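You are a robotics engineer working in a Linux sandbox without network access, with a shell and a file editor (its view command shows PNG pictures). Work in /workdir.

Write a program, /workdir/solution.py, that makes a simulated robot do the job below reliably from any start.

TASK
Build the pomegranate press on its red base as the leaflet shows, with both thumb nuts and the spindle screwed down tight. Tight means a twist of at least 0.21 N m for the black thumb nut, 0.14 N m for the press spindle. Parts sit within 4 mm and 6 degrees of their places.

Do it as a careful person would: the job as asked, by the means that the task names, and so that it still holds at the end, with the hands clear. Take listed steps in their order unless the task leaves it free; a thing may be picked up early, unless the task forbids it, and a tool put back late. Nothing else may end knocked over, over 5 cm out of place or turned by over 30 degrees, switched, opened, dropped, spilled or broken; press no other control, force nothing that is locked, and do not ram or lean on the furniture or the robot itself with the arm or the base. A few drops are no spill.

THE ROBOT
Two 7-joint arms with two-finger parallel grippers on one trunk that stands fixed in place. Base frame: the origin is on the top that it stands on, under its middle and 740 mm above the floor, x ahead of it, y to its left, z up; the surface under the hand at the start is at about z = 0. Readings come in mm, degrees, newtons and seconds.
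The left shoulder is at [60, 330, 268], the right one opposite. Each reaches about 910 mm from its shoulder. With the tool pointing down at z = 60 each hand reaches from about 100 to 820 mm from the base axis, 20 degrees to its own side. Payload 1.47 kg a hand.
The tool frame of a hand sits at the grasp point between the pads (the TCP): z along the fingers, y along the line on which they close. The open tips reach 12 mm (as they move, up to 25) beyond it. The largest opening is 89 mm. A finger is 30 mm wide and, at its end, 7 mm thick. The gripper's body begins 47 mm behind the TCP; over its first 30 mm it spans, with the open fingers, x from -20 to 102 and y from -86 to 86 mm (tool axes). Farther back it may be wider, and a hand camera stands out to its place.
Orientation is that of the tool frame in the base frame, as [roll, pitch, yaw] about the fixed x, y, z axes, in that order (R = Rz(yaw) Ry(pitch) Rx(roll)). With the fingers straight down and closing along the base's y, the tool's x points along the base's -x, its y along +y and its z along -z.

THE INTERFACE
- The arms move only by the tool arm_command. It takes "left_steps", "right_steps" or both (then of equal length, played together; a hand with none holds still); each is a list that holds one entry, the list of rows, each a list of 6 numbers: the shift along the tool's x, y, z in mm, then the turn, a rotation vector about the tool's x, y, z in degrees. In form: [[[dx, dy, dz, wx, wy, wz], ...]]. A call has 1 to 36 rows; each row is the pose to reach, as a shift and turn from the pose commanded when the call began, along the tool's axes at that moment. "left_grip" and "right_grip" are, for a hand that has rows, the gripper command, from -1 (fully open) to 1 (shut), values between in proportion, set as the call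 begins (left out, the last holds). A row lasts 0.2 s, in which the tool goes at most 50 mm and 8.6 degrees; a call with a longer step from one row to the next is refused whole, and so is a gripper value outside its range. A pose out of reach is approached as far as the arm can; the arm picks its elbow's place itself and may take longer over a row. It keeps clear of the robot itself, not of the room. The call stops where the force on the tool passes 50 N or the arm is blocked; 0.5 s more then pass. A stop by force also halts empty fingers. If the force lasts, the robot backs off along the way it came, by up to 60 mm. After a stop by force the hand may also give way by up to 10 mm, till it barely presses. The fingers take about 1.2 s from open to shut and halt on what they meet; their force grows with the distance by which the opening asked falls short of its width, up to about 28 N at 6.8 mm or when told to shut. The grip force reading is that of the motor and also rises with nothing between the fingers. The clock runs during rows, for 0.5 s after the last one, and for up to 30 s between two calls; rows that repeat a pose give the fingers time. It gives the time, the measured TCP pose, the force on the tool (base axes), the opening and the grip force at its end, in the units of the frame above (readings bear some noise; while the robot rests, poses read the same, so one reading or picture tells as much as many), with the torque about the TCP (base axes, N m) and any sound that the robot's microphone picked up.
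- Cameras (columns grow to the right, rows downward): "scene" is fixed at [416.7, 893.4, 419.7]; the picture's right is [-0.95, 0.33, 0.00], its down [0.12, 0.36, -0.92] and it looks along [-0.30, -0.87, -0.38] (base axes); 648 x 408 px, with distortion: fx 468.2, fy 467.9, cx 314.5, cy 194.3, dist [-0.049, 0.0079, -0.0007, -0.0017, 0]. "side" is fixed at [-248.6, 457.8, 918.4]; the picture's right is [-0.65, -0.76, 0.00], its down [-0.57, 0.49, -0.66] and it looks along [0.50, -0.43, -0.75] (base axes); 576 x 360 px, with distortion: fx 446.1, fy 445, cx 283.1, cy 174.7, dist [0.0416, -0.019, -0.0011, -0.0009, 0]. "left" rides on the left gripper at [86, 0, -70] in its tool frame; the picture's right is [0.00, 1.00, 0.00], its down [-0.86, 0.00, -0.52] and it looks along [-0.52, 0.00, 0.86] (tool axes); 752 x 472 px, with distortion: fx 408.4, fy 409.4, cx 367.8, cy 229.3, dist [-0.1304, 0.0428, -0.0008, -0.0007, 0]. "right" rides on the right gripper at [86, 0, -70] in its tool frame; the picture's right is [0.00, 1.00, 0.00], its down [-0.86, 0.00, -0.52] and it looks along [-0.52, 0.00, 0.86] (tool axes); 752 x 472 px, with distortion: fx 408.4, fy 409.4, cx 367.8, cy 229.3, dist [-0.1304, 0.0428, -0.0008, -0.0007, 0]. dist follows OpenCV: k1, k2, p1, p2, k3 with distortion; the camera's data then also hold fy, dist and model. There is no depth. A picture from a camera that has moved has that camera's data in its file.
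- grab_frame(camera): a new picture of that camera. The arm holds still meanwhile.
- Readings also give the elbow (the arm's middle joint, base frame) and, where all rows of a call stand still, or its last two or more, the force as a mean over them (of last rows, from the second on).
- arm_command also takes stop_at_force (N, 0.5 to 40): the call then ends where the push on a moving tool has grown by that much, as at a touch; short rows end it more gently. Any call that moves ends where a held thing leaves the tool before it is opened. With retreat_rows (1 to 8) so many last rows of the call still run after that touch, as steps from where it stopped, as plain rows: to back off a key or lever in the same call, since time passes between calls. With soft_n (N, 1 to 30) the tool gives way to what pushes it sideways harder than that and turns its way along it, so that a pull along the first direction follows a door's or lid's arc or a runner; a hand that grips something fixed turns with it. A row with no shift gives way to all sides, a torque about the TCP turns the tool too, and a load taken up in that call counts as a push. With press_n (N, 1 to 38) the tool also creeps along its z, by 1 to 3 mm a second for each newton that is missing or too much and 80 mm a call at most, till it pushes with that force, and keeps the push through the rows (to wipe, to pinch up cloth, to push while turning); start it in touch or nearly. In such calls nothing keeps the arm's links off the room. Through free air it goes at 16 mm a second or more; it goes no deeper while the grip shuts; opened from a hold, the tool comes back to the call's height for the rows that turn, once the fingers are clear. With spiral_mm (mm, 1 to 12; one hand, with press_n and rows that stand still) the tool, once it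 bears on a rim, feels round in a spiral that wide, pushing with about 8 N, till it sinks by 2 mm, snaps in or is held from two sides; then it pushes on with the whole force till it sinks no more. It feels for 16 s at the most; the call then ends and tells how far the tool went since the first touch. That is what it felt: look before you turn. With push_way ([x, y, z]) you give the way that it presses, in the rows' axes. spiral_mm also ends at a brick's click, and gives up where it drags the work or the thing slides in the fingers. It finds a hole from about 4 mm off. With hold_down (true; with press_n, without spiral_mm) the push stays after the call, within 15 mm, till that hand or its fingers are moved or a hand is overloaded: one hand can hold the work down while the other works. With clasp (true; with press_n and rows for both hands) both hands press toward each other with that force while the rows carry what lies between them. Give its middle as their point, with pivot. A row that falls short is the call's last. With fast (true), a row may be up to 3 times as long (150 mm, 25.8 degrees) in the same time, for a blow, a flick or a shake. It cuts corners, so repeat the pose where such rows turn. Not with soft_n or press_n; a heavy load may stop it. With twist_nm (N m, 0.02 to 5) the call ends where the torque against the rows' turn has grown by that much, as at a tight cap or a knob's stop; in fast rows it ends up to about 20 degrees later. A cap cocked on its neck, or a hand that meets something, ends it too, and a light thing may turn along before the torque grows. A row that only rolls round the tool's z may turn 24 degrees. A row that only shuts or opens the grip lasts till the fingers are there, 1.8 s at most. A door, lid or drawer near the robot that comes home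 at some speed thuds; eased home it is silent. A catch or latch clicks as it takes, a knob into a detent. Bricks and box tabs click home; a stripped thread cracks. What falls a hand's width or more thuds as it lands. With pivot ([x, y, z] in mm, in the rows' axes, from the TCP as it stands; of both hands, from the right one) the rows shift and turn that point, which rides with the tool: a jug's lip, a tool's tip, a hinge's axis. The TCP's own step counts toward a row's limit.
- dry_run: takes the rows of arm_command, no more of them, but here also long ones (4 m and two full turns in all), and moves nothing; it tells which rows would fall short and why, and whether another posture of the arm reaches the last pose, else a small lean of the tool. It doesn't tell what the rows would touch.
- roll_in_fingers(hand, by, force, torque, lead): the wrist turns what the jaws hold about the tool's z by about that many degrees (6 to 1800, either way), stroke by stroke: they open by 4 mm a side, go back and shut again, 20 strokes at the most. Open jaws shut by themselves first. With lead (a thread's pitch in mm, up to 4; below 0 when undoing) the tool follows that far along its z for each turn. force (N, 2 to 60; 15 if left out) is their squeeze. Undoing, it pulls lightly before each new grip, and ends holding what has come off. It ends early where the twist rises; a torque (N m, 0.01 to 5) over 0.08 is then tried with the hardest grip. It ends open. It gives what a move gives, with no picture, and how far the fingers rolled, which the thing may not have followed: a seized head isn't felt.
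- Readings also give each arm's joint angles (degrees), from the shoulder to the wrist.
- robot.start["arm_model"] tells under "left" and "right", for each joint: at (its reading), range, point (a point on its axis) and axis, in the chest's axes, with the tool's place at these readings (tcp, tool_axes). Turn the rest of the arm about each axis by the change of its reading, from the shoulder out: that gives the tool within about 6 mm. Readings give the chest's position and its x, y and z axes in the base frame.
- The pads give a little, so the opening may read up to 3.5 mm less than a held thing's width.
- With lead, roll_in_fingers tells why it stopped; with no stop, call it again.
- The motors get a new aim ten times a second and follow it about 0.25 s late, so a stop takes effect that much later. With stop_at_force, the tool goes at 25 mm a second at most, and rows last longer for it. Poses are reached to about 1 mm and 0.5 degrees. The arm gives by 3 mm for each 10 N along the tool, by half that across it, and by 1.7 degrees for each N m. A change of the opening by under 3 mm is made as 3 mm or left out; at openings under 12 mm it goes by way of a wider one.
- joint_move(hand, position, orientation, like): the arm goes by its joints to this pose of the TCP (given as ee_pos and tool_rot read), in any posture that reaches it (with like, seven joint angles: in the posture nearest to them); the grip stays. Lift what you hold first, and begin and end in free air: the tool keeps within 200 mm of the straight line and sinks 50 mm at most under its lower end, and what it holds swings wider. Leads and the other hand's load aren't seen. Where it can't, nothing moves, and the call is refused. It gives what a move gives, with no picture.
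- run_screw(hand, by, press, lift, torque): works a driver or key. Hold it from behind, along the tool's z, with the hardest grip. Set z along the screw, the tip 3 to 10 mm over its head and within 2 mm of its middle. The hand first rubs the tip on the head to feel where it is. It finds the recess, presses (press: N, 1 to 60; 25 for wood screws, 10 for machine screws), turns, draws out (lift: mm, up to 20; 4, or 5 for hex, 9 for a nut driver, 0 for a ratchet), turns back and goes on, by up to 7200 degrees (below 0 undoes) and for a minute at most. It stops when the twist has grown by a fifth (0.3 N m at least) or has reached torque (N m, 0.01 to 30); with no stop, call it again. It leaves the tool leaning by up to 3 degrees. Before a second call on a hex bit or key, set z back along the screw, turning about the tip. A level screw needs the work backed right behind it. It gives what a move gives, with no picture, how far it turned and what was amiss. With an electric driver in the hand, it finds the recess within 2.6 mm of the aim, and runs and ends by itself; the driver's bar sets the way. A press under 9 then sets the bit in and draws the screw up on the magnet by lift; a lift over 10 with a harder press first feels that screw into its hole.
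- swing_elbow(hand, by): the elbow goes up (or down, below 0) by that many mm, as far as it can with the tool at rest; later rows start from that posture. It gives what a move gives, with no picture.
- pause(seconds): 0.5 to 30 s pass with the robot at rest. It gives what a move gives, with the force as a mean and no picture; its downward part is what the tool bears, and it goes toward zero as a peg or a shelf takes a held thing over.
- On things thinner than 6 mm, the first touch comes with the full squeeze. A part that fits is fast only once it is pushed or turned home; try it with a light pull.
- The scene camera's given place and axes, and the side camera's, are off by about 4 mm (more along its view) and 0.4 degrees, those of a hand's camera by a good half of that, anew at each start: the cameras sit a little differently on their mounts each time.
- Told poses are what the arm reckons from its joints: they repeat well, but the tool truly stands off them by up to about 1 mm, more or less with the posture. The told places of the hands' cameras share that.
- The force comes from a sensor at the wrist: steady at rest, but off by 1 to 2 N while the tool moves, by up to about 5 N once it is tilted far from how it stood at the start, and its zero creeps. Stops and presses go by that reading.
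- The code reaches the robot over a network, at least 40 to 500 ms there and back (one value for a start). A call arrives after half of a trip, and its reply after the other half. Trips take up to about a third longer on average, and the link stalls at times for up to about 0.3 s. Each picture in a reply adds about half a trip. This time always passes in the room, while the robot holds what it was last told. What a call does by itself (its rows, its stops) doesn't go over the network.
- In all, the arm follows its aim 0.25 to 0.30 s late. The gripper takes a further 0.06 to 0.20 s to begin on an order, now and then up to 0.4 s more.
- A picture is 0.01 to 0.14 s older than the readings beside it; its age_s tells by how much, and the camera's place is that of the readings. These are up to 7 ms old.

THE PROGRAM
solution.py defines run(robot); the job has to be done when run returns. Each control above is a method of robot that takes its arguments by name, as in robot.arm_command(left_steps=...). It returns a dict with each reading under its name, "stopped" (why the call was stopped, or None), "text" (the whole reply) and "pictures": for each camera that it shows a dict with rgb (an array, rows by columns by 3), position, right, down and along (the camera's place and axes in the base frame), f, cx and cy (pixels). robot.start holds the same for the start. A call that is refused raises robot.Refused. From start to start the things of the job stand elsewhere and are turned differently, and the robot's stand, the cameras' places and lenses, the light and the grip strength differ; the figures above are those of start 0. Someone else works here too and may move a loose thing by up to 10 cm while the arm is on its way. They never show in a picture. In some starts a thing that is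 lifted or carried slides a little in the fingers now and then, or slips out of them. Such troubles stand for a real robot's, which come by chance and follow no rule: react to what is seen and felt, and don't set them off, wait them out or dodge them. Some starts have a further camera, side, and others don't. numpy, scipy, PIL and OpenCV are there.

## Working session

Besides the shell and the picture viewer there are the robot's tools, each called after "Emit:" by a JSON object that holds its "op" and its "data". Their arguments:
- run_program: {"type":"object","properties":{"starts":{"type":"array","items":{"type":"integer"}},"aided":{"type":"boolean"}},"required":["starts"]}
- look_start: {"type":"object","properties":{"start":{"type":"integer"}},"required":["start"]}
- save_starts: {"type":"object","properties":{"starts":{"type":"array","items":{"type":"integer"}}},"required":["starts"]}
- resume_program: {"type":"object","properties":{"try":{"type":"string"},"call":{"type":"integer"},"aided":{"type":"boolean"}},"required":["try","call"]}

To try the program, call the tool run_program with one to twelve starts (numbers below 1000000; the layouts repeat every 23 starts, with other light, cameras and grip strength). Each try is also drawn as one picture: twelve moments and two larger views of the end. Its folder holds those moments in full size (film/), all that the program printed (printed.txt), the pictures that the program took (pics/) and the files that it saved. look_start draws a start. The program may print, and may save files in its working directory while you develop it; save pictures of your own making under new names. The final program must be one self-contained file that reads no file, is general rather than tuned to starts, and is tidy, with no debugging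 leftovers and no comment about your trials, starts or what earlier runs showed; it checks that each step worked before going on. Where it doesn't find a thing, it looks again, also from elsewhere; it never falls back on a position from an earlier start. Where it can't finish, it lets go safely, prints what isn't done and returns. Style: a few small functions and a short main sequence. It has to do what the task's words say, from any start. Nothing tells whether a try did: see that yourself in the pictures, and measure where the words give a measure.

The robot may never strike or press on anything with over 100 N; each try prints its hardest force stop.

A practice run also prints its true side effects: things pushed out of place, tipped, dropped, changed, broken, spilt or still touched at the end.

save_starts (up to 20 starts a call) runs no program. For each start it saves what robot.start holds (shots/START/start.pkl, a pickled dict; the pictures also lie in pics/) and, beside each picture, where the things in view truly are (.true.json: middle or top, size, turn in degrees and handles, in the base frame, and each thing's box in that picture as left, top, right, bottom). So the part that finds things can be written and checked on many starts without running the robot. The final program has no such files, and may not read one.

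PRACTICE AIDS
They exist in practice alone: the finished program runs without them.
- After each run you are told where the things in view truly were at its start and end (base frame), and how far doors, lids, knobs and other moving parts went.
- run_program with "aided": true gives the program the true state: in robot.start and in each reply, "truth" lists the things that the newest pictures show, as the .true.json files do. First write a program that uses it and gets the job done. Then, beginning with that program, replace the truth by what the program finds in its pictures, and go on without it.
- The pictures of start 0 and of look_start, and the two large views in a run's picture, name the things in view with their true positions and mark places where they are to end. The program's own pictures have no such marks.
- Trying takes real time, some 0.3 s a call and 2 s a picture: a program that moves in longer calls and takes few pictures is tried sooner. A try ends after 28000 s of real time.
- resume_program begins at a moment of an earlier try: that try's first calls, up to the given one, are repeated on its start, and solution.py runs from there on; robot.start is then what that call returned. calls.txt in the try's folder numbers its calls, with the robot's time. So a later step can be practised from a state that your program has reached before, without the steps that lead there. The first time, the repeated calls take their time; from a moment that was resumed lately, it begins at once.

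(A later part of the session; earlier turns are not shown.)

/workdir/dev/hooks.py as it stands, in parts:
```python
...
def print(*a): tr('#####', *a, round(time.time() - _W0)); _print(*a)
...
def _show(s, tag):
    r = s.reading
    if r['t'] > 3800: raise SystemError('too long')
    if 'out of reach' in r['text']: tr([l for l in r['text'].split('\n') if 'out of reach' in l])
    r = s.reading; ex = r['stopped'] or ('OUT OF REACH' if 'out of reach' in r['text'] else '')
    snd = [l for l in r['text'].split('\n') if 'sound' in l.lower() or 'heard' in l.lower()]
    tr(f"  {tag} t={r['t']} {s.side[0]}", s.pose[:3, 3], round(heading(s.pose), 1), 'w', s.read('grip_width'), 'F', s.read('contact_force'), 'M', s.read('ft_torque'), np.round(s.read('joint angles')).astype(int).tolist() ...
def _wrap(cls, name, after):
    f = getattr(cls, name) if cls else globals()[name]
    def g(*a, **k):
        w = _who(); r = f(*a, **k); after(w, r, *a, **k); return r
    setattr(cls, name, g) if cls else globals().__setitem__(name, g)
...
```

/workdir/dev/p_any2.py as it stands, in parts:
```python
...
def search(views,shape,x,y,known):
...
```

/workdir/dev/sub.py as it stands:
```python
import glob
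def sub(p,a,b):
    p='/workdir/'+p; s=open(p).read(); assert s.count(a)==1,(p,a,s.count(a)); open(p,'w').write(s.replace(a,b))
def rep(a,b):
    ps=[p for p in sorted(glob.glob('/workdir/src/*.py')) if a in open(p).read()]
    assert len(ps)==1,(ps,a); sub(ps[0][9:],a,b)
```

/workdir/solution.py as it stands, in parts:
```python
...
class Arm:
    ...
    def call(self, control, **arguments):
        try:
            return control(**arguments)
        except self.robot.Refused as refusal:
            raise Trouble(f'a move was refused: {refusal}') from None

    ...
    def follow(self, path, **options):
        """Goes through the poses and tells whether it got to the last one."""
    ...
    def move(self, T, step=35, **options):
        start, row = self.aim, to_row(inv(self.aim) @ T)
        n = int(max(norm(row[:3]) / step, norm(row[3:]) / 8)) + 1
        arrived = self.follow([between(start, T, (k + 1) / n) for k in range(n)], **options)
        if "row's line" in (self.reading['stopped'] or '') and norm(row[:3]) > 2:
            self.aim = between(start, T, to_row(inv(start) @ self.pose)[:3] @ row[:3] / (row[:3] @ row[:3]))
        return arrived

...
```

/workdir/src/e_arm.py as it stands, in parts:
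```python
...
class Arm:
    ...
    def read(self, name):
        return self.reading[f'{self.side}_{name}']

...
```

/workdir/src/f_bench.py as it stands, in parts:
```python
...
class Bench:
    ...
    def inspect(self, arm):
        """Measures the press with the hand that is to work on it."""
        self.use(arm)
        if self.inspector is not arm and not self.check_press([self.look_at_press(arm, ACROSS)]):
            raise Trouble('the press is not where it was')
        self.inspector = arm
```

```bash
cd /workdir && cat dev/hooks.py && cat dev/build.sh && ls runs | tail -40 && head -30 runs/031_start13/trace.txt
```

```text
# ======== dev hooks
import pickle, sys, time, traceback
np.set_printoptions(precision=1, suppress=True, linewidth=250)
LOG = []; _out = open('trace.txt', 'w'); _print = print
def tr(*a): _print(*a, file=_out, flush=True)
def print(*a): tr('#####', *a, round(time.time() - _W0)); _print(*a)
def _who(n=2):
    f = sys._getframe(n); o = []
    while f and len(o) < 2:
        if f.f_code.co_name not in ('move', 'follow', 'roll', 'g', 'look', '<lambda>', 'fit_resting', 'fit_shape', 'fit_placed'): o.append(f.f_code.co_name)
        f = f.f_back
    return '<'.join(o)
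_W0 = time.time()
def _show(s, tag):
    r = s.reading
    if r['t'] > 3800: raise SystemError('too long')
    if 'out of reach' in r['text']: tr([l for l in r['text'].split('\n') if 'out of reach' in l])
    r = s.reading; ex = r['stopped'] or ('OUT OF REACH' if 'out of reach' in r['text'] else '')
    snd = [l for l in r['text'].split('\n') if 'sound' in l.lower() or 'heard' in l.lower()]
    tr(f"  {tag} t={r['t']} {s.side[0]}", s.pose[:3, 3], round(heading(s.pose), 1), 'w', s.read('grip_width'), 'F', s.read('contact_force'), 'M', s.read('ft_torque'), np.round(s.read('joint angles')).astype(int).tolist(), str(ex)[:150], *snd)
def _wrap(cls, name, after):
    f = getattr(cls, name) if cls else globals()[name]
    def g(*a, **k):
        w = _who(); r = f(*a, **k); after(w, r, *a, **k); return r
    setattr(cls, name, g) if cls else globals().__setitem__(name, g)
_wrap(Arm, 'follow', lambda w, r, s, *a, **k: _show(s, w))
_wrap(Arm, 'move_joints', lambda w, r, s, *a, **k: _show(s, 'joints ' + w))
_lf = open('log.pkl', 'wb')
def _flush():
    if LOG and LOG[-1]: pickle.dump(LOG[-1], _lf); LOG[-1] = None
def _look(w, v, s):
    _flush()
    LOG.append(dict(tag=w, hand=s.side, pic=v.lens, pos=s.read('ee_pos'), rpy=s.read('tool_rot'), w=s.read('grip_width'), truth=s.reading.get('truth'), fits=[]))
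    tr(f'  look {len(LOG) - 1}', w, s.pose[:3, 3])
_wrap(Arm, 'look', _look)
def _truth(shape, T):
    key = {'base': 'press base', 'juice beaker': 'beaker'}.get(shape.name, shape.name)
    ts = [t for t in LOG[-1]['truth'] or [] if key in t['name']]
    if not ts: return ''
    c = apply(T, np.array([0, 0, shape.height / 2])); t = min(ts, key=lambda t: norm(c - t['centre']))
    return f"true-> {np.array(t['centre']) - c} tilt {t['tilt']} yaw {t['yaw']}"
def _fit(w, r, views, shape, guess, *a):
    if 'fit_dropped' in w: return
    T, q = r; LOG[-1]['fits'].append((shape.name, T, guess, q))
    tr(f'    fit {w} {shape.name} q={q:.2f}', T[:3, 3], f'yaw {heading(T):.1f} tilt {tilt(T):.1f} moved', T[:3, 3] - guess[:3, 3], to_row(inv(guess) @ T)[3:], _truth(shape, T))
_wrap(None, 'fit_dropped', _fit); _wrap(None, 'fit_shape', _fit); _wrap(None, 'fit_held', _fit)
_wrap(Job, '__init__', lambda w, r, s, *a: tr('== ', s.step.shape.name, s.arm.side, 'grasp yaw', round(heading(s.grasp)), 'lean', round(tilt(s.grasp @ pose(pitch=180))), 'goal yaw', round(heading(s.site)), *(['RIGHTING' if s.righting else 'STRAY', 'from', s.part.middle[:3, 3], 'tilt', round(tilt(s.part.pose)), 'hand', round(180 - tilt(s.part.pose @ s.grasp)), '->', (s.bench.base.pose @ s.site)[:3, 3], 'tilt', round(tilt(s.site)), 'hand', round(180 - tilt(s.site @ s.grasp)), 'pad', (s.grasp @ pads(s.step.width))[:3, 3]] if s.part.stray else [])))
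_wrap(Job, 'enter', lambda w, r, s, z: tr('    ENTER to', round(z, 1), 'level', round(s.level, 1), r))
_wrap(Job, 'feel_round', lambda w, r, s: tr('    FEEL level', round(s.level, 1), 'slant', round(s.slant, 1)))
_wrap(Job, 'swing_in', lambda w, r, s, *a: tr('    SWING level', round(s.level, 1), 'slant', round(s.slant, 1)))
_wrap(Job, 'set_down', lambda w, r, s: tr('    DOWN rest', round(s.step.rest, 1), 'level', round(s.level, 1), r))
_wrap(Job, 'start_thread', lambda w, r, s: tr('    THREAD', r))
_wrap(Job, 'wrench', lambda w, r, s, z: tr('    WRENCH', r, 'twist', round(s.arm.read('ft_torque')[2] - z, 3), 'turned', round(sys._getframe(2).f_locals.get('turned', 0))))
_run = run
def run(robot):
    t0 = time.process_time()
    try: _run(robot)
    except Exception: tr(traceback.format_exc()); raise
    finally:
        _flush(); _lf.close(); tr('cpu', time.process_time() - t0)
#!/bin/bash
cd /workdir; cat src/*.py > solution.py; [ "$1" = final ] || cat dev/hooks.py >> solution.py; python3 -m py_compile solution.py; wc -l solution.py
026_start5
026_start9
027_start1
027_start10
027_start11
027_start12
027_start13
027_start18
027_start20
027_start3
027_start4
027_start6
027_start7
027_start8
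028_start14
028_start16
028_start2
028_start9
029_start100
029_start101
029_start102
029_start103
029_start104
029_start105
029_start106
029_start107
029_start108
029_start109
029_start110
029_start111
030_start11
030_start17
030_start19
030_start21
030_start3
030_start8
031_start0
031_start11
031_start13
031_start4
  jump<use t=1.1 r [432.7 -12.4 289. ] -0.1 w 88.9 F [0.6, -0.1, -0.3] M [0.01, 0.1, 0.0] [30, 2, 11, 104, 0, 73, -139] 
  joints jump<use t=6.4 r [ 399.8 -520.1  329.6] 60.0 w 88.9 F [0.6, 0.4, 0.1] M [-0.06, 0.09, 0.0] [-29, -18, 0, 118, 0, 79, 91] 
  joints jump<survey t=9.5 l [220.2 129.8 299.9] -179.9 w 88.9 F [0.3, 0.0, 0.0] M [-0.02, 0.05, 0.01] [69, -57, 2, 152, -22, 77, 74] 
  look 0 survey<take_stock [220.4 129.8 300. ]
  joints jump<survey t=14.8 l [-20.5 160.2 299.9] 10.1 w 88.9 F [-0.2, -0.2, -0.3] M [0.02, -0.01, 0.0] [81, -70, 0, 155, 25, 94, -87] 
  look 1 survey<take_stock [-20.5 160.3 299.8]
  joints jump<survey t=19.4 l [420.2 149.6 300.5] -179.9 w 88.9 F [-0.3, -0.3, -0.1] M [0.02, -0.05, 0.02] [31, -31, 2, 141, -16, 50, 41] 
  look 2 survey<take_stock [419.9 149.6 300.4]
  joints jump<survey t=22.5 l [349.6 370.3 299.4] -179.9 w 88.9 F [0.1, 0.0, -0.2] M [0.01, 0.02, 0.0] [-11, -60, 0, 158, 5, 58, -12] 
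  look 3 survey<take_stock [350.1 370.1 299.7]
  joints jump<use t=26.1 l [164.7 715.7 329.8] 165.1 w 88.9 F [0.0, -0.2, -0.1] M [0.05, -0.01, 0.01] [-74, -16, -1, 116, 0, 79, -90] 
  joints jump<survey t=29.0 r [219.6   0.3 299.5] 150.0 w 88.9 F [0.0, 0.3, 0.0] M [-0.04, 0.01, -0.02] [75, -17, 3, 124, -23, 82, 114] 
  look 4 survey<take_stock [220.3   0.4 299.6]
  joints jump<survey t=35.1 r [ -20.3 -160.1  299.6] -10.1 w 88.9 F [0.5, 0.2, 0.2] M [-0.03, 0.04, 0.01] [81, -70, 0, 156, 25, 94, -87] 
  look 5 survey<take_stock [ -20.1 -160.   299.8]
  joints jump<survey t=41.0 r [410.9 -13.7 299.7] 130.1 w 88.9 F [0.3, 0.4, 0.1] M [-0.05, 0.05, -0.04] [53, 2, 0, 105, -24, 80, 109] 
  jump<survey t=41.9 r [420.3  -0.4 299.5] 130.0 w 88.9 F [-0.1, 0.0, 0.1] M [0.01, 0.0, -0.01] [53, 5, 1, 101, -24, 81, 109] 
  look 6 survey<take_stock [420.1  -0.6 299.6]
  jump<survey t=43.9 r [410.6 -13.8 299.8] 130.1 w 88.9 F [0.7, 0.3, 0.0] M [-0.04, 0.11, -0.06] [53, 2, 1, 105, -25, 80, 109] 
  joints jump<survey t=46.0 r [ 229.7 -200.4  299.7] 150.1 w 88.9 F [0.5, -0.1, 0.2] M [0.01, 0.08, -0.02] [62, -59, 3, 152, -23, 89, 94] 
  look 7 survey<take_stock [ 230.  -200.2  299.9]
  joints jump<survey t=49.0 r [ 380.5 -300.2  299.9] 89.8 w 88.9 F [0.5, 0.7, 0.7] M [-0.06, 0.08, -0.05] [20, -25, 1, 131, -22, 85, 116] 
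  look 8 survey<take_stock [ 380.1 -299.9  300. ]
    fit find<find_press base q=0.81 [253.8  86.3  -0.7] yaw -90.8 tilt 0.0 moved [ 0.1  0.  -0.7] [ 0.   0.  -0.3] true-> [-0.8 -0.3  2.2] tilt 0 yaw -91.0
    fit find<survey funnel bridge q=0.79 [326.1 374.6  11.5] yaw 180.0 tilt 0.0 moved [-0.1  0.8 -1.5] [-0. -0. -0.] true-> [-0.1 -0.6  1.5] tilt 0 yaw 0.0
    fit find<survey crossbar q=0.84 [326.3 289.4  13.2] yaw -179.9 tilt 0.0 moved [ 0.   0.7 -0.8] [0.  0.  0.1] true-> [-0.3 -0.4  0.8] tilt 0 yaw 0.0
    fit find<survey drip spout q=0.79 [ 260.6 -225.3   11.6] yaw 180.0 tilt 0.0 moved [-0.6 -0.3 -0.4] [-0.  0. -0.] true-> [-0.6 -0.7  0.4] tilt 0 yaw 179.0
    fit find<survey seed basket q=0.79 [117.    0.3   0.5] yaw -180.0 tilt 0.0 moved [-0.5  0.3  0.5] [0. 0. 0.] true-> [-1.  -0.3 -0.5] tilt 0 yaw -162.0
    fit find<survey black spacer q=0.92 [ 360.9 -206.1    8.4] yaw -180.0 tilt 0.0 moved [-0.4  0.1 -0.6] [-0.  0.  0.] true-> [-0.9 -0.9  0.7] tilt 0 yaw 179.0
    fit find<survey black spacer q=0.88 [ 360.3 -259.2    8.3] yaw 180.0 tilt 0.0 moved [ 0.3 -0.5 -0.7] [-0.  0. -0.] true-> [-0.3 -0.8  0.8] tilt 0 yaw 179.0
```

```bash
cd /workdir && cat dev/x_rear.py && cat src/a_geometry.py && cat src/b_parts.py
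```

```text
class Skip(Exception): pass
_align, _lift = Job.align, Job.lift
PENDING = []; RNG = [None]
def align(self):
    if not self.righting: raise Skip(self)
    _align(self)
def lift(self):
    _lift(self)
    if self.step in PENDING:
        PENDING.clear(); arm, r = self.arm, RNG[0]; s = np.sign(arm.shoulder[1])
        x, y = r.uniform(-80, -30), s * r.uniform(120, 190)
        T = max((pointing_down(x, y, 290, yaw, 35) for yaw in range(0, 360, 20)), key=lambda T: min(arm.slack(T), arm.slack(at_height(T, 80)), clearance(at_height(T, 80), hand_boxes(89), self.bench.obstacles(arm)), clearance(T, hand_boxes(89), self.bench.obstacles(arm))) + r.uniform(0, 1))
        arm.swing(T, self.bench.obstacles(arm))
        arm.move(raised(arm.aim, 12 - apply(arm.aim @ self.held, self.step.shape.corners)[:, 2].min()))
        arm.grip(89); tr('#####', 'DROP', self.step.shape.name, (arm.pose @ self.held)[:3, 3]); arm.move(at_height(arm.aim, 290)); arm.grip(0)
        raise Trouble('carrying it was stopped')
Job.align, Job.lift = align, lift
def _run(robot):
    RNG[0] = np.random.default_rng(int(robot.start['pictures']['left']['rgb'].astype(np.int64).sum()))
    bench = Bench(robot); bench.take_stock()
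    for i in ((0, 6) if int(bench.base.pose[1, 3]) % 2 else (1, 10)):
        step = STEPS[i]; PENDING.append(step)
        try:
            fit_part(bench, step); print(step.shape.name, 'FAILED'); PENDING.clear()
            bench.todo = [s for s in bench.todo if s.shape is not step.shape]
        except Skip as s:
            job = s.args[0]; print(step.shape.name, 'ready'); job.put_back(); job.arm.mishaps.pop(); job.part.stray = False; bench.loose.append(job.part)
            bench.homes = [h for h in bench.homes if h.shape is not step.shape] + [replace(t) for t in bench.parts(step.shape)]
"""Builds the pomegranate press on its base, part by part, guided by the two hand cameras.

Lengths are in mm and angles in degrees. A pose is a 4 x 4 matrix in the robot's base frame.
A part's own frame lies in the middle of its underside, with x along its length and z up.
"""
from collections import Counter
from contextlib import suppress
from dataclasses import dataclass, field, replace
from functools import cached_property
from itertools import product

import cv2
import numpy as np
from numpy.linalg import inv, norm
from scipy.spatial.transform import Rotation


class Trouble(Exception):
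    """A step did not work out."""


# ---------------------------------------------------------------- poses

def pose(x=0, y=0, z=0, roll=0, pitch=0, yaw=0):
    T = np.eye(4)
    T[:3, :3] = Rotation.from_euler('xyz', [roll, pitch, yaw], degrees=True).as_matrix()
    T[:3, 3] = x, y, z
    return T


def from_row(row):
    """The pose given by a shift and a rotation vector."""
    T = pose(*row[:3])
    T[:3, :3] = Rotation.from_rotvec(row[3:], degrees=True).as_matrix()
    return T


def to_row(T):
    return np.r_[T[:3, 3], Rotation.from_matrix(T[:3, :3]).as_rotvec(degrees=True)]


def between(A, B, share):
    return A @ from_row(share * to_row(inv(A) @ B))


def apply(T, points):
    return points @ T[:3, :3].T + T[:3, 3]


def wrap(angle):
    return (angle + 180) % 360 - 180


def heading(T):
    return np.degrees(np.arctan2(-T[0, 1], T[1, 1]))


def tilt(T):
    return np.degrees(np.arccos(T[2, 2].clip(-1, 1)))


def is_level(T):
    """Whether a thing stands on one end or lies flat on its side."""
    return abs(wrap(4 * tilt(T))) < 2


def direction(angle):
    return np.array([np.cos(np.radians(angle)), np.sin(np.radians(angle))])


def apart(A, B):
    """The distance between two poses as seen from above."""
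    return norm(A[:2, 3] - B[:2, 3])


def raised(T, by):
    return pose(z=by) @ T


def at_height(T, z):
    return raised(T, z - T[2, 3])


def pointing_down(x, y, z, yaw, lean=0):
    """A hand pose; a lean of 25 makes its camera look straight down."""
    return pose(x, y, z, 0, lean, yaw) @ pose(pitch=180)


# ---------------------------------------------------------------- shapes

def circle(x, radius, z):
    """Edge points, each as a place and a direction."""
    a = np.linspace(0, 2 * np.pi, int(16 + 2 * radius), endpoint=False)
    return np.c_[x + radius * np.cos(a), radius * np.sin(a), z + 0 * a, -np.sin(a), np.cos(a), 0 * a]


def segment(start, end, spacing=2.5):
    way = np.subtract(end, start)
    n = int(norm(way) / spacing) + 1
    return np.c_[start + np.outer((np.arange(n) + .5) / n, way), np.tile(way / norm(way), (n, 1))]


def rectangle(a, b, z):
    corners = [(a, b, z), (-a, b, z), (-a, -b, z), (a, -b, z)]
    return np.vstack([segment(corners[i - 1], corners[i]) for i in range(4)])


def rounded(edges, eye, middle, rounding):
    """Grows a solid's top and bottom edges by their rounding; rounded ones show only in its silhouette."""
    outward = np.cross(edges[:, 3:], eye - edges[:, :3])
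    outward *= (np.sign((outward * np.cross(edges[:, 3:], (0, 0, 1))).sum(1)) / norm(outward, axis=1))[:, None]
    edges[:, :3] += rounding * outward
    return edges[rounding * outward[:, 2] * (edges[:, 2] - middle) >= 0]


def flanks(eye, x, radius, low, high):
    """The two straight sides of an upright cylinder as seen from the eye."""
    toward = np.arctan2(eye[1], eye[0] - x)
    spread = np.arccos(radius / max(radius, np.hypot(eye[1], eye[0] - x)))
    feet = [(x + radius * np.cos(a), radius * np.sin(a)) for a in (toward - spread, toward + spread)]
    return np.vstack([segment((*foot, low), (*foot, high)) for foot in feet])


def sight_lines(points, eye, reach):
    """Samples on the way from each point to the eye, closer together near the point."""
    way = eye - points
    share = np.linspace(0, 1, 60) ** 2 * reach / norm(way, axis=1)[:, None]
    return points[:, None] + way[:, None] * np.minimum(share, 1)[..., None]


@dataclass(eq=False)
class Shape:
    name: str
    colour: str
    patch: tuple                                    # radius and height of a ring that shows this colour
    stands_at: float                                # height of its underside at the start
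    cylinders: list = field(default_factory=list)   # x, radius, low, high, rounding
    slabs: list = field(default_factory=list)       # half length, half width, low, high, rounding
    rims: list = field(default_factory=list)        # x, radius, z
    bore: float = 0                                 # the inner radius of a cup whose floor can be seen
    sides: str = ''                                 # the colour of its sides, where that is another

    @property
    def height(self):
        return max(solid[3] for solid in self.cylinders + self.slabs)

    @property
    def flip(self):
        return pose(z=self.height, pitch=180)

    @cached_property
    def corners(self):
        """Points on all its top and bottom edges."""
        edges = [circle(x, radius, z) for x, radius, *ends, _ in self.cylinders for z in ends]
        return np.vstack(edges + [rectangle(a, b, z) for a, b, *ends, _ in self.slabs for z in ends])[:, :3]

    @cached_property
    def box(self):
        """The low and high ends of its x, y and z."""
        return np.column_stack([self.corners.min(0), self.corners.max(0)]).reshape(1, 6)

    def lying(self, attitude):
        """The pose in which it rests on the table in this attitude, with its middle over the origin."""
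        T = attitude @ pose(z=-self.height / 2)
        return raised(T, -apply(T, self.corners)[:, 2].min())

    def contains(self, points, skin=.2):
        x, y, z = np.moveaxis(points, -1, 0)
        inside = np.zeros(x.shape, bool)
        for at, radius, low, high, r in self.cylinders:
            inside |= np.max([np.hypot(x - at, y) - radius, low - z, z - high], 0) < -skin - .3 * r
        for a, b, low, high, r in self.slabs:
            inside |= np.max([abs(x) - a, abs(y) - b, low - z, z - high], 0) < -skin - .3 * r
        return inside

    def outline(self, eye):
        """The edge points that face the eye, which is given in the shape's own frame."""
        edges = [circle(x, radius, z) for x, radius, z in self.rims
                 if (eye[2] - z if z else -eye[2]) > norm(eye[:2] - (x, 0)) / 8]
        for x, radius, low, high, r in self.cylinders:
            edges += [rounded(circle(x, radius - r, z), eye, (low + high) / 2, r) for z in (low + r, high - r)]
            edges += [flanks(eye, x, radius, low + r, high - r)]
        for a, b, low, high, r in self.slabs:
            edges += [rounded(rectangle(a - r, b - r, z), eye, (low + high) / 2, r) for z in (low + r, high - r)]
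            if abs(eye[2]) < norm(eye[:2]) / 2.5:
                edges += [segment((x, y, low + r), (x, y, high - r), 1.5) for x in (-a, a) for y in (r - b, b - r)]
        edges = np.vstack(edges)
        edges = edges[~self.contains(sight_lines(edges[:, :3], eye, 70)).any(1)]
        return np.vstack([edges, self.floor(eye)]) if self.bore else edges

    def floor(self, eye):
        """The edge points of a cup's floor that show through its mouth."""
        edges = circle(0, self.bore, 1)
        at_mouth = edges[:, :2] + (eye[:2] - edges[:, :2]) * self.height / max(eye[2], self.height)
        return edges[(norm(at_mouth, axis=1) < self.bore - 1) & (eye[2] > self.height)]


# Ranges of redness, blueness and lightness, as logarithms relative to the table's wood.
COLOURS = {'red': ((0, .15, -3), (3, .7, 1)), 'brass': ((-.4, -3, -2), (.4, -.2, 2)),
           'black': ((-.45, .17, -2), (-.08, .55, -.15)), 'grey': ((-.45, .15, -1.6), (-.08, .55, .3)),
           'white': ((-.45, .15, -.6), (-.08, .55, 2)), 'brown': ((-.12, .05, -1.5), (.3, .35, -.1)),
           'steel': ((-.45, .12, -2), (-.05, .55, 2))}

ROD, ROD_TOP = 78, 194
BASE = Shape('base', 'red', (44, 20), 0, [(x, 3.85, 20, 191, .1) for x in (-ROD, ROD)], [(105, 57.5, 0, 20, 3)],
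             [(x, 3, ROD_TOP) for x in (-ROD, ROD)])
ROD_END = Shape('rod', 'grey', (2, ROD_TOP), 0, [(0, 3.85, 165, 191, .1)], [], [(0, 3, ROD_TOP)])
BEAKER = Shape('juice beaker', 'grey', (15, 52), 0, [(0, 27.9, 1.6, 52, 0)], [], [(0, 26.4, 52)], 26.4, 'steel')
BLACK = Shape('black spacer', 'black', (7, 66), 9, [(0, 10.85, 0, 65.8, .2)], [], [(0, 4.5, 66)])
BRASS = Shape('brass spacer', 'brass', (6.2, 78), 9, [(0, 7.9, 0, 78, 0)], [], [(0, 4.45, 78)])
BRIDGE = Shape('funnel bridge', 'white', (28, 10), 13, [(0, 34.95, 0, 10, 0)], [(91.8, 13.75, .5, 8.8, 0)],
               [(0, 21.75, 10), (-ROD, 5, 8.8), (ROD, 5, 8.8)])
SPOUT = Shape('drip spout', 'white', (15, 44), 12, [(0, 29.9, 27, 44, 0), (0, 20.8, 15, 27, 0), (0, 5.2, 0, 15, 0)], [],
              [(0, 27.75, 44), (0, 3.9, 0)])
BASKET = Shape('seed basket', 'red', (15, 50), 0, [(0, 25.85, 1.6, 50, 0)], [], [(0, 24.2, 50)], sides='steel')
PLUNGER = Shape('plunger', 'brown', (11, 34), 0, [(0, 22.4, 1.6, 7, 0), (0, 12.35, 7, 34, 0)], [], [(0, 9.3, 34)])
CROSSBAR = Shape('crossbar', 'brass', (9, 14.5), 14, [], [(91.9, 13.9, 0, 14, 0)],
                 [(0, 12.45, 14.5), (0, 5.55, 14.5), *product((-ROD, ROD), [4.85], (0, 14))], sides='red')
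NUT = Shape('thumb nut', 'black', (8, 18), 0, [(0, 15.1, -1, 17.3, 3.2)], [],
            [(0, 13.1, 18), (0, 13.8, 0), (0, 4.7, 0)])
SPINDLE = Shape('spindle', 'black', (4, 67), 12, [(0, 4.95, 1, 29, 1.4), (0, 10.45, 27, 32, 0), (0, 6.95, 34, 49, 0)],
                [(27.8, 7.83, 49, 66.75, 3.8)])
CROWN = Shape('mill crown', 'white', (15, 50), 0, [(0, 27, 0, 50, 3)], [], [(0, 3.5, 50)])
BARS = (BRIDGE, CROSSBAR)
REVERSIBLE = (BLACK, BRASS, BRIDGE)
SQUAT = (PLUNGER, NUT)              # these right themselves if set down aslant


@dataclass(eq=False)
class Thing:
    shape: Shape
    pose: np.ndarray
    stray: bool = False             # whether it had to be searched for

    @property
    def middle(self):
        return self.pose @ pose(z=self.shape.height / 2)


@dataclass(eq=False)
class Step:
    shape: Shape
    along: float                    # its place along the base
    entry: float                    # height of its underside as it meets what it goes onto or into
    seat: float                     # height of its underside in the end
    grip_height: float
    width: float
    onto: Shape = None              # what it is centred on by sight, unless it hides that from the camera
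    leans: tuple = (0, -15, -30)    # leans of the hand to choose from
    yaws: tuple = ()                # turns of the hand on the part to choose from; any if empty
    shifts: tuple = (0,)            # places along the part to choose from for the grip
    play: float = 16                # how much wider than the part the fingers open for it
    pitch: float = 0                # of its thread
    torque: float = 0               # N m
    spare: tuple = ()               # the grip heights and widths of further holds on it, should it fall

    @property
    def rest(self):
        """The height of its underside when it has been set down, before any turning."""
        return self.seat + self.pitch * THREAD_TURN / 360


THREAD_TURN = 2100                  # about how far the nuts and the spindle turn from first touch to tight
BAR_LEANS = (0, -6, -12, -18)
RING_YAWS = tuple(end + side * off for end in (0, 180) for side in (-1, 1) for off in (20, 25, 30, 35))
STEPS = [
    Step(BEAKER, 0, 30, 20, 36, 56, BASE),
    *(Step(BLACK, x, ROD_TOP, 20, 54, 22, ROD_END, leans=(-38,)) for x in (-ROD, ROD)),
    Step(BRIDGE, 0, ROD_TOP, 85, 7, 70, BASE, leans=BAR_LEANS, yaws=RING_YAWS),
    Step(SPOUT, 0, 95, 69, 40, 60, BRIDGE),
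    Step(BASKET, 0, 113, 99, 36, 52, SPOUT),
    Step(PLUNGER, 0, 149, 131, 31.5, 25, BASKET, play=26, spare=((4, 45),)),
    *(Step(BRASS, x, ROD_TOP, 94, 66, 16, ROD_END) for x in (-ROD, ROD)),
    Step(CROSSBAR, 0, ROD_TOP, 172, 8, 28, leans=BAR_LEANS, yaws=(0, 180), shifts=(0, -20, 20, -36, 36), play=8),
    *(Step(NUT, x, ROD_TOP, 186, 14, 30, ROD_END, leans=(0, -6), pitch=1.25, torque=.38) for x in (-ROD, ROD)),
    Step(SPINDLE, 0, 186.5, 159, 59, 56, CROSSBAR, leans=(0, -6), yaws=(90, 270), pitch=1.5, torque=.32),
]


# ---------------------------------------------------------------- the gripper

CAMERA = pose(86, 0, -70, pitch=-31.13) @ pose(yaw=90)
WRIST = pose(z=-270)


def fingertip(opening):
    """How far the fingertips reach beyond the TCP."""
    return np.sqrt(55 ** 2 - (opening / 2 - 9) ** 2) - 30


def finger_boxes(opening):
    """Boxes in the tool frame, each as the low and high ends of x, y and z."""
    a, t = opening / 2, fingertip(opening)
    one = np.array([(-15, 15, a, a + 7, t - 11, t), (-15, 15, a, a + 14, t - 40, t - 11),
                    (-15, 15, a, a + 26, t - 60, t - 35), (-15, 15, 0, .8 * a + 53, t - 85, t - 60)])
    return np.vstack([one, one[:, [0, 1, 3, 2, 4, 5]] * [1, 1, -1, -1, 1, 1]])


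def finger_edges(opening):
    t, edges = fingertip(opening), []
    for side in (-1, 1):
        pad, back, knuckle = (side * (opening / 2 + d) for d in (.16, 7.05, 13.83))
        edges += [segment((15.39, pad + 2.5 * side, t - 1.67), (15.39, back - .7 * side, t - 1.67), .8),
                  segment((12, pad, t - .52), (-11, pad, t - .52), 1.5),
                  segment((15.39, back, t - 3), (15.39, back, t - 16), 1.1),
                  segment((-15.08, pad, t - 4), (-15.08, pad, t - 32), 1.8),
                  segment((7.61, knuckle, t - 16), (7.61, knuckle, t - 32), 1.6)]
    return np.vstack(edges)


def pads(opening):
    """The middle of the gripping faces, in the tool frame."""
    return pose(z=fingertip(opening) - 10)


def hand_boxes(opening):
    body = [(-21, 30, -50, 50, -82, -47), (-37, 37, -50, 50, -150, -82), (-56, -33, -16, 16, -118, -82),
            (74, 110, -16, 16, -101, -65), (30, 92, -10, 10, -117, -101), (-45, 45, -45, 45, -310, -150)]
    return np.vstack([finger_boxes(opening), body])


def post(x, y, radius, low, high):
    """Points on an upright cylinder."""
    rings = [circle(x, radius, z)[::3, :3] + (0, y, 0) for z in np.arange(high, low, -np.clip(radius / 3, 8, 20))]
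    return np.vstack(rings + [(x, y, high)])


def surface(thing):
    posts = [post(x, 0, radius, low, high) for x, radius, low, high, _ in thing.shape.cylinders]
    slabs = [rectangle(a - inset, b - inset, high)[::3, :3] for a, b, _, high, _ in thing.shape.slabs
             for inset in range(0, int(b / 2), 7)]
    return apply(thing.pose, np.vstack(posts + slabs))


def clearance(T, boxes, obstacles):
    """The distance from boxes at pose T to the nearest obstacle point, up to 20 mm; below 0 if they overlap."""
    points = apply(inv(T), obstacles)
    points = points[((points > boxes[:, ::2].min(0) - 20) & (points < boxes[:, 1::2].max(0) + 20)).all(1), None]
    outside = np.maximum(boxes[:, ::2] - points, points - boxes[:, 1::2])
    return (norm(outside.clip(0), axis=2) + outside.max(2).clip(None, 0)).min(initial=20)
```

```bash
cd /workdir && cat > tmp/j3.py <<'E'
import re,glob,sys,collections
rows=[]
for f in sorted(glob.glob('runs/0[12]*/trace.txt')+glob.glob('runs/03*/trace.txt')):
    run=f.split('/')[1]; mode='start'; 
    for l in open(f):
        if l.startswith('=='): mode='rec' if ('RIGHTING' in l or 'STRAY' in l) else 'norm'; part=l.split()[1:3]
        m=re.search(r'^\s+(\S.*?) t=\S+ ([rl]) .*\[(-?\d+(?:, -?\d+){6})\]',l)
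        if m:
            q=list(map(int,m.group(3).split(','))); rows.append((run,mode,m.group(1),m.group(2),q))
print(len(rows), collections.Counter(r[0][:3] for r in rows))
import numpy as np
for mode in 'norm','rec':
    by=collections.defaultdict(list)
    for r in rows:
        if r[1]==mode and int(r[0][:3])>=20 and not r[0].startswith(('030','031','027','028')) or (r[1]==mode=='rec'): by[r[2]].append(r[4])
    print(mode)
    for k,v in by.items():
        v=np.array(v)
        if len(v)>5: print(f'  {k:35s} n={len(v):5d} J2min {v[:,1].min():4d}  |J3| p50 {np.percentile(abs(v[:,2]),50):.0f} p90 {np.percentile(abs(v[:,2]),90):.0f} max {abs(v[:,2]).max()}')
E
python3 tmp/j3.py
```

```text
36443 Counter({'027': 8755, '019': 7408, '016': 6297, '017': 2313, '025': 2023, '015': 1931, '026': 1635, '030': 1503, '022': 1032, '020': 1024, '021': 992, '031': 833, '028': 655, '023': 21, '024': 19, '014': 2})
norm
  joints jump<use                     n=  133 J2min  -18  |J3| p50 0 p90 1 max 2
  joints jump<look_at_press           n=   31 J2min  -44  |J3| p50 0 p90 10 max 22
  joints jump<take                    n=  156 J2min  -58  |J3| p50 0 p90 2 max 15
  jump<take                           n=  121 J2min  -56  |J3| p50 1 p90 4 max 41
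  grip<take                           n=  304 J2min  -58  |J3| p50 1 p90 3 max 28
  take<_run                           n=  537 J2min  -58  |J3| p50 1 p90 5 max 29
  lift<_run                           n=   69 J2min  -52  |J3| p50 1 p90 2 max 3
  swing<carry                         n=   44 J2min  -60  |J3| p50 22 p90 28 max 33
  align<_run                          n=  307 J2min  -60  |J3| p50 21 p90 36 max 37
  enter<_run                          n=  498 J2min  -60  |J3| p50 22 p90 37 max 39
  _probe<_run                         n=  673 J2min  -38  |J3| p50 23 p90 28 max 28
  _run<run                            n=  638 J2min  -67  |J3| p50 6 p90 27 max 41
  feel_round<enter                    n=  452 J2min  -59  |J3| p50 23 p90 36 max 39
  give_way<enter                      n=   74 J2min  -60  |J3| p50 21 p90 37 max 39
  give_way<feel_round                 n=  123 J2min  -59  |J3| p50 22 p90 37 max 38
  swing_in<enter                      n=   78 J2min  -57  |J3| p50 23 p90 29 max 39
  give_way<swing_in                   n=   15 J2min  -33  |J3| p50 27 p90 29 max 30
  grip<release                        n=  256 J2min  -67  |J3| p50 4 p90 24 max 41
  release<_run                        n=  170 J2min  -66  |J3| p50 4 p90 23 max 37
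  joints jump<_run                    n=  154 J2min  -72  |J3| p50 2 p90 4 max 6
  jump<_run                           n=   22 J2min    5  |J3| p50 1 p90 6 max 7
  take<run                            n=   66 J2min  -43  |J3| p50 2 p90 2 max 4
  lift<lift                           n=   39 J2min  -43  |J3| p50 1 p90 2 max 3
  lift<run                            n=   28 J2min  -49  |J3| p50 4 p90 15 max 22
  grip<lift                           n=   28 J2min  -49  |J3| p50 5 p90 19 max 22
  release<put_back                    n=   22 J2min  -51  |J3| p50 2 p90 11 max 18
  joints jump<survey                  n=  112 J2min  -61  |J3| p50 2 p90 7 max 7
  joints jump<look_round              n=   54 J2min  -74  |J3| p50 1 p90 3 max 12
  put_back<_run                       n=    6 J2min  -36  |J3| p50 0 p90 4 max 4
rec
  joints jump<look_at_press           n=  177 J2min  -44  |J3| p50 1 p90 18 max 27
  joints jump<take                    n=  183 J2min  -85  |J3| p50 2 p90 18 max 71
  jump<take                           n=  127 J2min  -58  |J3| p50 3 p90 20 max 34
  grip<take                           n=  300 J2min  -73  |J3| p50 2 p90 16 max 56
  take<run                            n=  589 J2min  -94  |J3| p50 3 p90 16 max 58
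  lift<lift                           n=  305 J2min  -61  |J3| p50 3 p90 14 max 65
  put_back<_run                       n=  104 J2min  -58  |J3| p50 4 p90 14 max 52
  swing<put_back                      n=   96 J2min  -72  |J3| p50 3 p90 17 max 53
  grip<release                        n=  349 J2min  -95  |J3| p50 7 p90 58 max 122
  release<put_back                    n=  198 J2min  -94  |J3| p50 4 p90 18 max 72
  swing<carry                         n=  243 J2min -103  |J3| p50 16 p90 53 max 106
  align<insert                        n=   73 J2min  -38  |J3| p50 13 p90 30 max 48
  enter<insert                        n=   74 J2min  -37  |J3| p50 13 p90 30 max 48
  set_down<insert                     n=  101 J2min  -34  |J3| p50 13 p90 22 max 46
  release<run                         n=  142 J2min  -95  |J3| p50 29 p90 86 max 119
  joints jump<use                     n=  348 J2min  -22  |J3| p50 0 p90 1 max 12
  align<run                           n=   90 J2min  -96  |J3| p50 44 p90 110 max 121
  run<fit_part                        n=   37 J2min  -96  |J3| p50 47 p90 115 max 122
  joints jump<look_round              n=  672 J2min  -80  |J3| p50 1 p90 3 max 15
  swing<move_joints                   n=   46 J2min  -85  |J3| p50 4 p90 26 max 71
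  joints jump<survey                  n=  815 J2min  -72  |J3| p50 2 p90 4 max 8
  jump<use                            n=   34 J2min  -42  |J3| p50 11 p90 23 max 82
  jump<survey                         n=  159 J2min  -10  |J3| p50 1 p90 7 max 13
  jump<look_at_press                  n=   51 J2min    2  |J3| p50 10 p90 24 max 42
  lift<run                            n=   64 J2min  -53  |J3| p50 3 p90 8 max 20
  jump<look_round                     n=   34 J2min    2  |J3| p50 4 p90 13 max 15
  feel_round<enter                    n=    8 J2min  -34  |J3| p50 14 p90 36 max 36
  insert<run                          n=    8 J2min    9  |J3| p50 11 p90 16 max 17
  put_back<fit_part                   n=   24 J2min -102  |J3| p50 14 p90 40 max 70
  grip<regrip                         n=   22 J2min   -1  |J3| p50 28 p90 32 max 32
  regrip<screw_down                   n=   22 J2min   -1  |J3| p50 28 p90 30 max 31
  screw_down<run                      n=   11 J2min   -1  |J3| p50 30 p90 32 max 32
  wrench<screw_down                   n=   11 J2min   -1  |J3| p50 32 p90 32 max 32
  run<_run                            n=    7 J2min  -62  |J3| p50 48 p90 108 max 109
  align<align                         n=   11 J2min  -97  |J3| p50 96 p90 116 max 118
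```

```bash
cd /workdir && grep -nE '^==|#####|\[-?[0-9]+, -(8[0-9]|9[0-9]|1[0-9][0-9]), ' runs/031_start13/trace.txt | cut -c1-230 | head -40; grep -n "swing_elbow" -r runs/*/calls.txt | head -3
```

```text
40:==  black spacer right grasp yaw 110 lean 38 goal yaw 140
63:  swing<lift t=120.9 r [ -47.6 -135.3  290.4] -139.8 w 20.3 F [0.3, 0.1, -0.1] M [-0.02, 0.04, -0.01] [38, -82, 36, 142, 39, 113, 21] 
64:  swing<lift t=122.6 r [ -45.4 -133.6  291.3] -140.2 w 20.3 F [0.4, 0.3, -0.1] M [-0.05, 0.07, 0.0] [42, -97, 38, 145, 39, 108, 24] stopped in row 5 (right hand): the arm was blocked (upper arm on something outside); the comman
67:##### DROP black spacer [  -8.4 -102.    20.7]
70:##### black spacer: carrying it was stopped 225
115:==  black spacer right grasp yaw 0 lean 40 goal yaw -109 RIGHTING from [ -45.5 -111.7   11.3] tilt 90 hand 50 -> [200. -80.   5.] tilt 0 hand 40 pad [-8.  0. 38.]
161:==  black spacer right grasp yaw -10 lean 38 goal yaw -100 STRAY from [200.3 -81.3  33.3] tilt 0 hand 38 -> [255.1 163.5  20. ] tilt 0 hand 38 pad [ 0.  0. 54.]
185:##### black spacer ready 594
195:==  thumb nut left grasp yaw -20 lean 0 goal yaw 20
220:  swing<lift t=468.2 l [-39.3 187.4 289.1] 139.9 w 29.6 F [0.5, 0.0, 0.0] M [0.01, 0.07, 0.0] [62, -80, 27, 148, 28, 108, 36] 
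221:  swing<lift t=469.8 l [-38.7 186.2 289.8] 140.0 w 29.6 F [0.0, -0.3, -0.1] M [0.03, 0.02, 0.02] [74, -104, 43, 152, 23, 100, 45] 
224:##### DROP thumb nut [-27.  176.1  21.1]
227:##### thumb nut: carrying it was stopped 665
274:==  thumb nut left grasp yaw -120 lean 6 goal yaw 130 STRAY from [-22.7 168.5   8.8] tilt 0 hand 6 -> [254.9 164.3 186. ] tilt 0 hand 6 pad [ 0.  0. 14.]
302:##### thumb nut ready 869
```

```bash
cd /workdir && python3 - <<'E'
import re,glob
for f in sorted(glob.glob('runs/0[23]*/trace.txt')):
    L=open(f).read().split('\n'); last=-100
    for i,l in enumerate(L):
        m=re.search(r'^\s+(\S.*?) t=\S+ ([rl]) .*\[(-?\d+(?:, -?\d+){6})\]',l)
        if m:
            q=list(map(int,m.group(3).split(',')))
            if q[1]<-84 and i-last>25 and 'swing<lift' not in l:
                last=i; print('-----',f)
                k=0; out=[]
                for j in range(i+3,0,-1):
                    if re.search(r' t=',L[j]): out.append(re.sub(r' F \[.*?\] M \[.*?\]','',L[j])[:170]); k+=1
                    if k==6: break
                print('\n'.join(out[::-1]))
E
```

```text
----- runs/026_start9/trace.txt
  lift<lift t=477.1 r [142.7 -99.1 290.3] -161.9 w 29.1 [144, -61, -15, 160, -56, 108, 117] 
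  swing<carry t=480.9 r [143.2 -98.6 289.8] -161.9 w 29.1 [145, -74, -39, 141, -38, 105, 102] 
  swing<carry t=482.0 r [ 176.8 -114.6  290.1] -160.0 w 29.1 [142, -79, -39, 140, -41, 110, 96] 
  swing<carry t=483.8 r [ 176.8 -113.8  290.3] -160.0 w 29.1 [147, -83, -60, 124, -23, 113, 94] 
  align<run t=496.0 r [ 174.7 -114.5   39.1] -160.0 w 29.1 [138, -96, -94, 139, -57, 99, 82] 
  align<run t=498.3 r [ 175.6 -114.1   39.2] -160.0 w 29.1 [138, -96, -94, 139, -57, 99, 82] 
----- runs/027_start10/trace.txt
  jump<take t=270.4 r [320.7  59.  300.4] 0.3 w 88.7 [36, 2, 17, 102, 6, 80, -128] 
  joints jump<take t=272.7 r [ 36.8 -92.6 290.7] -45.1 w 88.7 [53, -73, 0, 165, 42, 84, -84] 
  grip<take t=273.9 r [ 36.7 -92.6 290.6] -45.1 w 71.9 [53, -73, 0, 165, 42, 84, -84] 
  take<run t=279.2 r [ 39.8 -95.1 199.2] -45.5 w 71.9 [97, -94, -50, 181, -23, 62, -42] stopped in row 3 (right hand): the arm was blocked (forearm on something outside);
  release<put_back t=281.2 r [ 39.9 -95.  228. ] -45.5 w 71.6 [102, -94, -44, 177, -19, 64, -38] 
  release<put_back t=282.2 r [ 39.9 -95.4 289.4] -45.5 w 71.9 [111, -92, -35, 167, -13, 68, -32] 
----- runs/027_start8/trace.txt
  joints jump<look_at_press t=2122.1 l [240.7  94.7 300.3] -6.3 w 88.8 [48, -31, 0, 132, 5, 84, -139] 
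  swing<move_joints t=2124.9 l [240.2  93.9 300.1] -6.6 w 88.8 [48, -36, 3, 137, 2, 79, -136] 
  swing<move_joints t=2130.8 l [ 97.4 230.  289.6] 157.0 w 88.8 [28, -85, 13, 154, 14, 110, 12] 
  swing<move_joints t=2132.5 l [ 97.8 229.7 289.4] 156.7 w 88.8 [28, -50, 18, 144, 11, 118, 18] 
  joints jump<take t=2132.5 l [ 97.8 229.7 289.4] 156.7 w 88.8 [28, -50, 18, 144, 11, 118, 18] 
  grip<take t=2134.6 l [101.3 228.7 292.7] 156.2 w 42.4 [28, -49, 18, 143, 10, 118, 17] 
----- runs/027_start8/trace.txt
  joints jump<look_round t=2490.9 l [145.8 205.2 299.6] 150.1 w 88.8 [53, -69, 1, 151, 1, 98, 24] 
  joints jump<look_at_press t=2526.2 l [240.6  94.  300.2] -6.4 w 88.8 [49, -31, -1, 133, 5, 84, -139] 
  swing<move_joints t=2528.9 l [240.4  94.  300.3] -6.5 w 88.8 [49, -36, 3, 137, 2, 79, -136] 
  swing<move_joints t=2535.3 l [ 94.9 228.9 290.7] 155.9 w 88.8 [29, -85, 13, 153, 14, 110, 11] OUT OF REACH
  joints jump<take t=2535.3 l [ 94.9 228.9 290.7] 155.9 w 88.8 [29, -85, 13, 153, 14, 110, 11] OUT OF REACH
  jump<take t=2536.7 l [ 93.9 232.3 289.8] 158.7 w 88.8 [33, -58, 16, 146, 10, 115, 22] 
----- runs/031_start11/trace.txt
  lift<lift t=302.1 r [ -44.4 -195.7   95.9] 39.5 w 20.5 [152, -44, 10, 178, -21, 64, -48] 
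  lift<lift t=303.9 r [ -44.2 -196.5  290.7] 39.5 w 20.5 [154, -57, 8, 151, -20, 100, -63] 
  swing<carry t=307.4 r [ -45.1 -196.4  290.1] 39.6 w 20.5 [153, -67, -13, 151, -12, 96, -73] 
  swing<carry t=312.6 r [330.7 -98.8 289.8] -59.9 w 20.5 [118, -53, -53, 127, -40, 91, -42] 
  swing<carry t=314.8 r [330.1 -98.9 289.8] -59.5 w 20.5 [107, -95, -70, 138, -30, 71, -56] 
  align<align t=321.0 r [327.4 -96.8 205.6] -58.8 w 20.5 [103, -97, -82, 142, -38, 68, -62] stopped in row 3 (right hand): the arm was blocked; the commanded pose is now 
----- runs/031_start11/trace.txt
  lift<lift t=513.6 r [ -47.2 -194.2  290. ] 39.0 w 20.5 [153, -51, 15, 151, -22, 101, -59] 
  swing<carry t=517.2 r [ -47.7 -194.7  290.5] 39.2 w 20.5 [152, -67, -12, 151, -11, 95, -73] 
  swing<carry t=521.2 r [ 171.8 -182.1  290.8] -59.6 w 20.5 [104, -72, -25, 148, -24, 101, -30] 
  swing<carry t=523.1 r [ 171.  -181.   290.5] -59.3 w 20.5 [94, -102, -40, 157, -23, 92, -37] stopped in row 7 (right hand): the arm was blocked (upper arm on something 
  put_back<fit_part t=524.0 r [ 169.9 -180.1  290.6] -58.6 w 20.5 [94, -101, -40, 157, -22, 92, -38] 
  swing<put_back t=525.6 r [ 170.8 -180.8  290.5] -59.2 w 20.5 [102, -71, -24, 149, -23, 100, -32] 
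----- runs/031_start11/trace.txt
  lift<lift t=709.0 r [ -46.5 -195.5   98.6] 38.8 w 20.5 [150, -34, 20, 173, -22, 66, -40] 
  lift<lift t=710.9 r [ -46.1 -195.3  289.3] 38.8 w 20.5 [152, -52, 15, 151, -22, 101, -59] 
  swing<carry t=714.6 r [ -46.6 -195.5  289.4] 38.8 w 20.5 [152, -67, -12, 151, -11, 95, -73] 
  swing<carry t=719.8 r [ 331.8 -101.2  290.2] -59.9 w 20.5 [118, -52, -53, 127, -39, 91, -42] 
  swing<carry t=721.9 r [ 331.3 -101.2  290.2] -59.8 w 20.5 [108, -88, -66, 136, -31, 73, -53] 
  align<align t=730.3 r [329.8 -96.8 154.2] -59.0 w 20.5 [104, -91, -87, 144, -46, 64, -62] stopped in row 5 (right hand): the arm was blocked (forearm on something outsi
----- runs/031_start11/trace.txt
  lift<lift t=925.1 r [ -45.2 -195.1  290.1] 38.5 w 20.5 [152, -52, 15, 151, -22, 101, -59] 
  swing<carry t=929.0 r [ -46.1 -194.6  290.4] 38.7 w 20.5 [152, -67, -13, 151, -11, 95, -73] 
  swing<carry t=932.8 r [ 171.  -181.2  288.9] -60.0 w 20.5 [104, -72, -25, 149, -24, 101, -29] 
  swing<carry t=935.4 r [ 169.2 -179.2  287.1] -59.2 w 20.5 [96, -103, -40, 157, -24, 93, -35] stopped in row 7 (right hand): the arm was blocked (forearm on something ou
  put_back<fit_part t=936.3 r [ 169.  -179.   289.9] -59.3 w 20.5 [96, -102, -39, 157, -24, 93, -35] 
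  swing<put_back t=938.0 r [ 169.2 -179.3  290.1] -59.4 w 20.5 [105, -72, -25, 148, -24, 101, -29] 
```

```bash
cd /workdir && cp -r src src_031 && PYTHONPATH=dev python3 - <<'E'
from sub import rep
import inspect; print(inspect.getsource(rep))
E
```

```text
def rep(a,b):
    ps=[p for p in sorted(glob.glob('/workdir/src/*.py')) if a in open(p).read()]
    assert len(ps)==1,(ps,a); sub(ps[0][9:],a,b)
```

```bash
cd /workdir && PYTHONPATH=dev python3 - <<'E'
from sub import rep
rep("""        return min(4 * (181 - q[3]), q[3] - 25, 100 - abs(q[4]), q[5] - 12, 160 - q[5], 165 - abs(q[6]))
""","""        return min(q[1] + 80, 4 * (181 - q[3]), q[3] - 25, 100 - abs(q[4]), q[5] - 12, 160 - q[5], 165 - abs(q[6]))
""")
rep("""    def swing(self, T, obstacles):
""","""    def raise_elbow(self):
        \"\"\"Long moves let the elbow sag sideways, down to where it could meet the furniture.\"\"\"
        _, lean, twist, *_ = self.read('joint angles')
        if lean < -65 or abs(twist) > 35:
            self.reading = self.call(self.robot.swing_elbow, hand=self.side, by=300)

    def swing(self, T, obstacles):
""")
rep("""        return self.follow(next(filter(self.can_follow, ways), ways[0])) and self.move(T)
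""","""        for go, goal in (self.follow, next(filter(self.can_follow, ways), ways[0])), (self.move, T):
            if not go(goal):
                return False
            self.raise_elbow()
        return True
""")
E
cat >> dev/hooks.py <<'E'
_wrap(Arm, 'raise_elbow', lambda w, r, s: _show(s, 'elbow ' + w))
E
cat src/*.py dev/hooks.py dev/x_rear.py > solution.py; python3 -m py_compile solution.py; awk 'length>120' src/*.py; cat dev/t_plan.py
```

```text
from lib import *
import json,time
def truth(s):
    T={}
    for f in glob.glob(f'/workdir/shots/{s}/pics/*.true.json'):
        for t in json.load(open(f))['things']: T[t['name'],tuple(t['centre'])]=t
    return list(T.values())
def bench_of(s):
    class Rb: start=pickle.load(open(f'/workdir/shots/{s}/start.pkl','rb'))
    b=Bench(Rb); ts=[Thing(NAMES[t['name']],tpose(t)) for t in truth(s) if t['name'] in NAMES]
    b.base=[t for t in ts if t.shape is BASE][0]; b.loose=[t for t in ts if t.shape is not BASE]
    if heading(b.base.pose)>0: b.base.pose=b.base.pose@pose(yaw=180)
    b.note_leaflet(); b.homes=[replace(t) for t in b.loose]; return b
def one(s):
    b=bench_of(s); out=[]
    for st in STEPS:
        if not b.parts(st.shape): out.append(st.shape.name[:5]+' ?'); continue
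        p=min(b.parts(st.shape),key=lambda t:apart(t.pose,b.seat(st))); b.loose.remove(p)
        try:
            P=best_plan(b,st,p); sc,g,a=P.score,P.grasp,P.arm; b.inspector=a
            out.append(f"{st.shape.name.split()[-1][:2]} {a.side[0]}{round(tilt(g@pose(pitch=180)))}:{sc:.0f}"+(f"({(g@pads(st.width))[0,3]:.0f})" if abs((g@pads(st.width))[0,3])>1 else '')+('!' if sc<0 else ''))
        except Trouble: out.append(st.shape.name[:5]+' NONE')
        p.pose=b.seat(st); b.built.append(p)
    print(s,b.base.pose[:2,3],round(heading(b.base.pose)),' '.join(out),flush=True)
if __name__=='__main__':
    for s in map(int,sys.argv[1:]): one(s)
```

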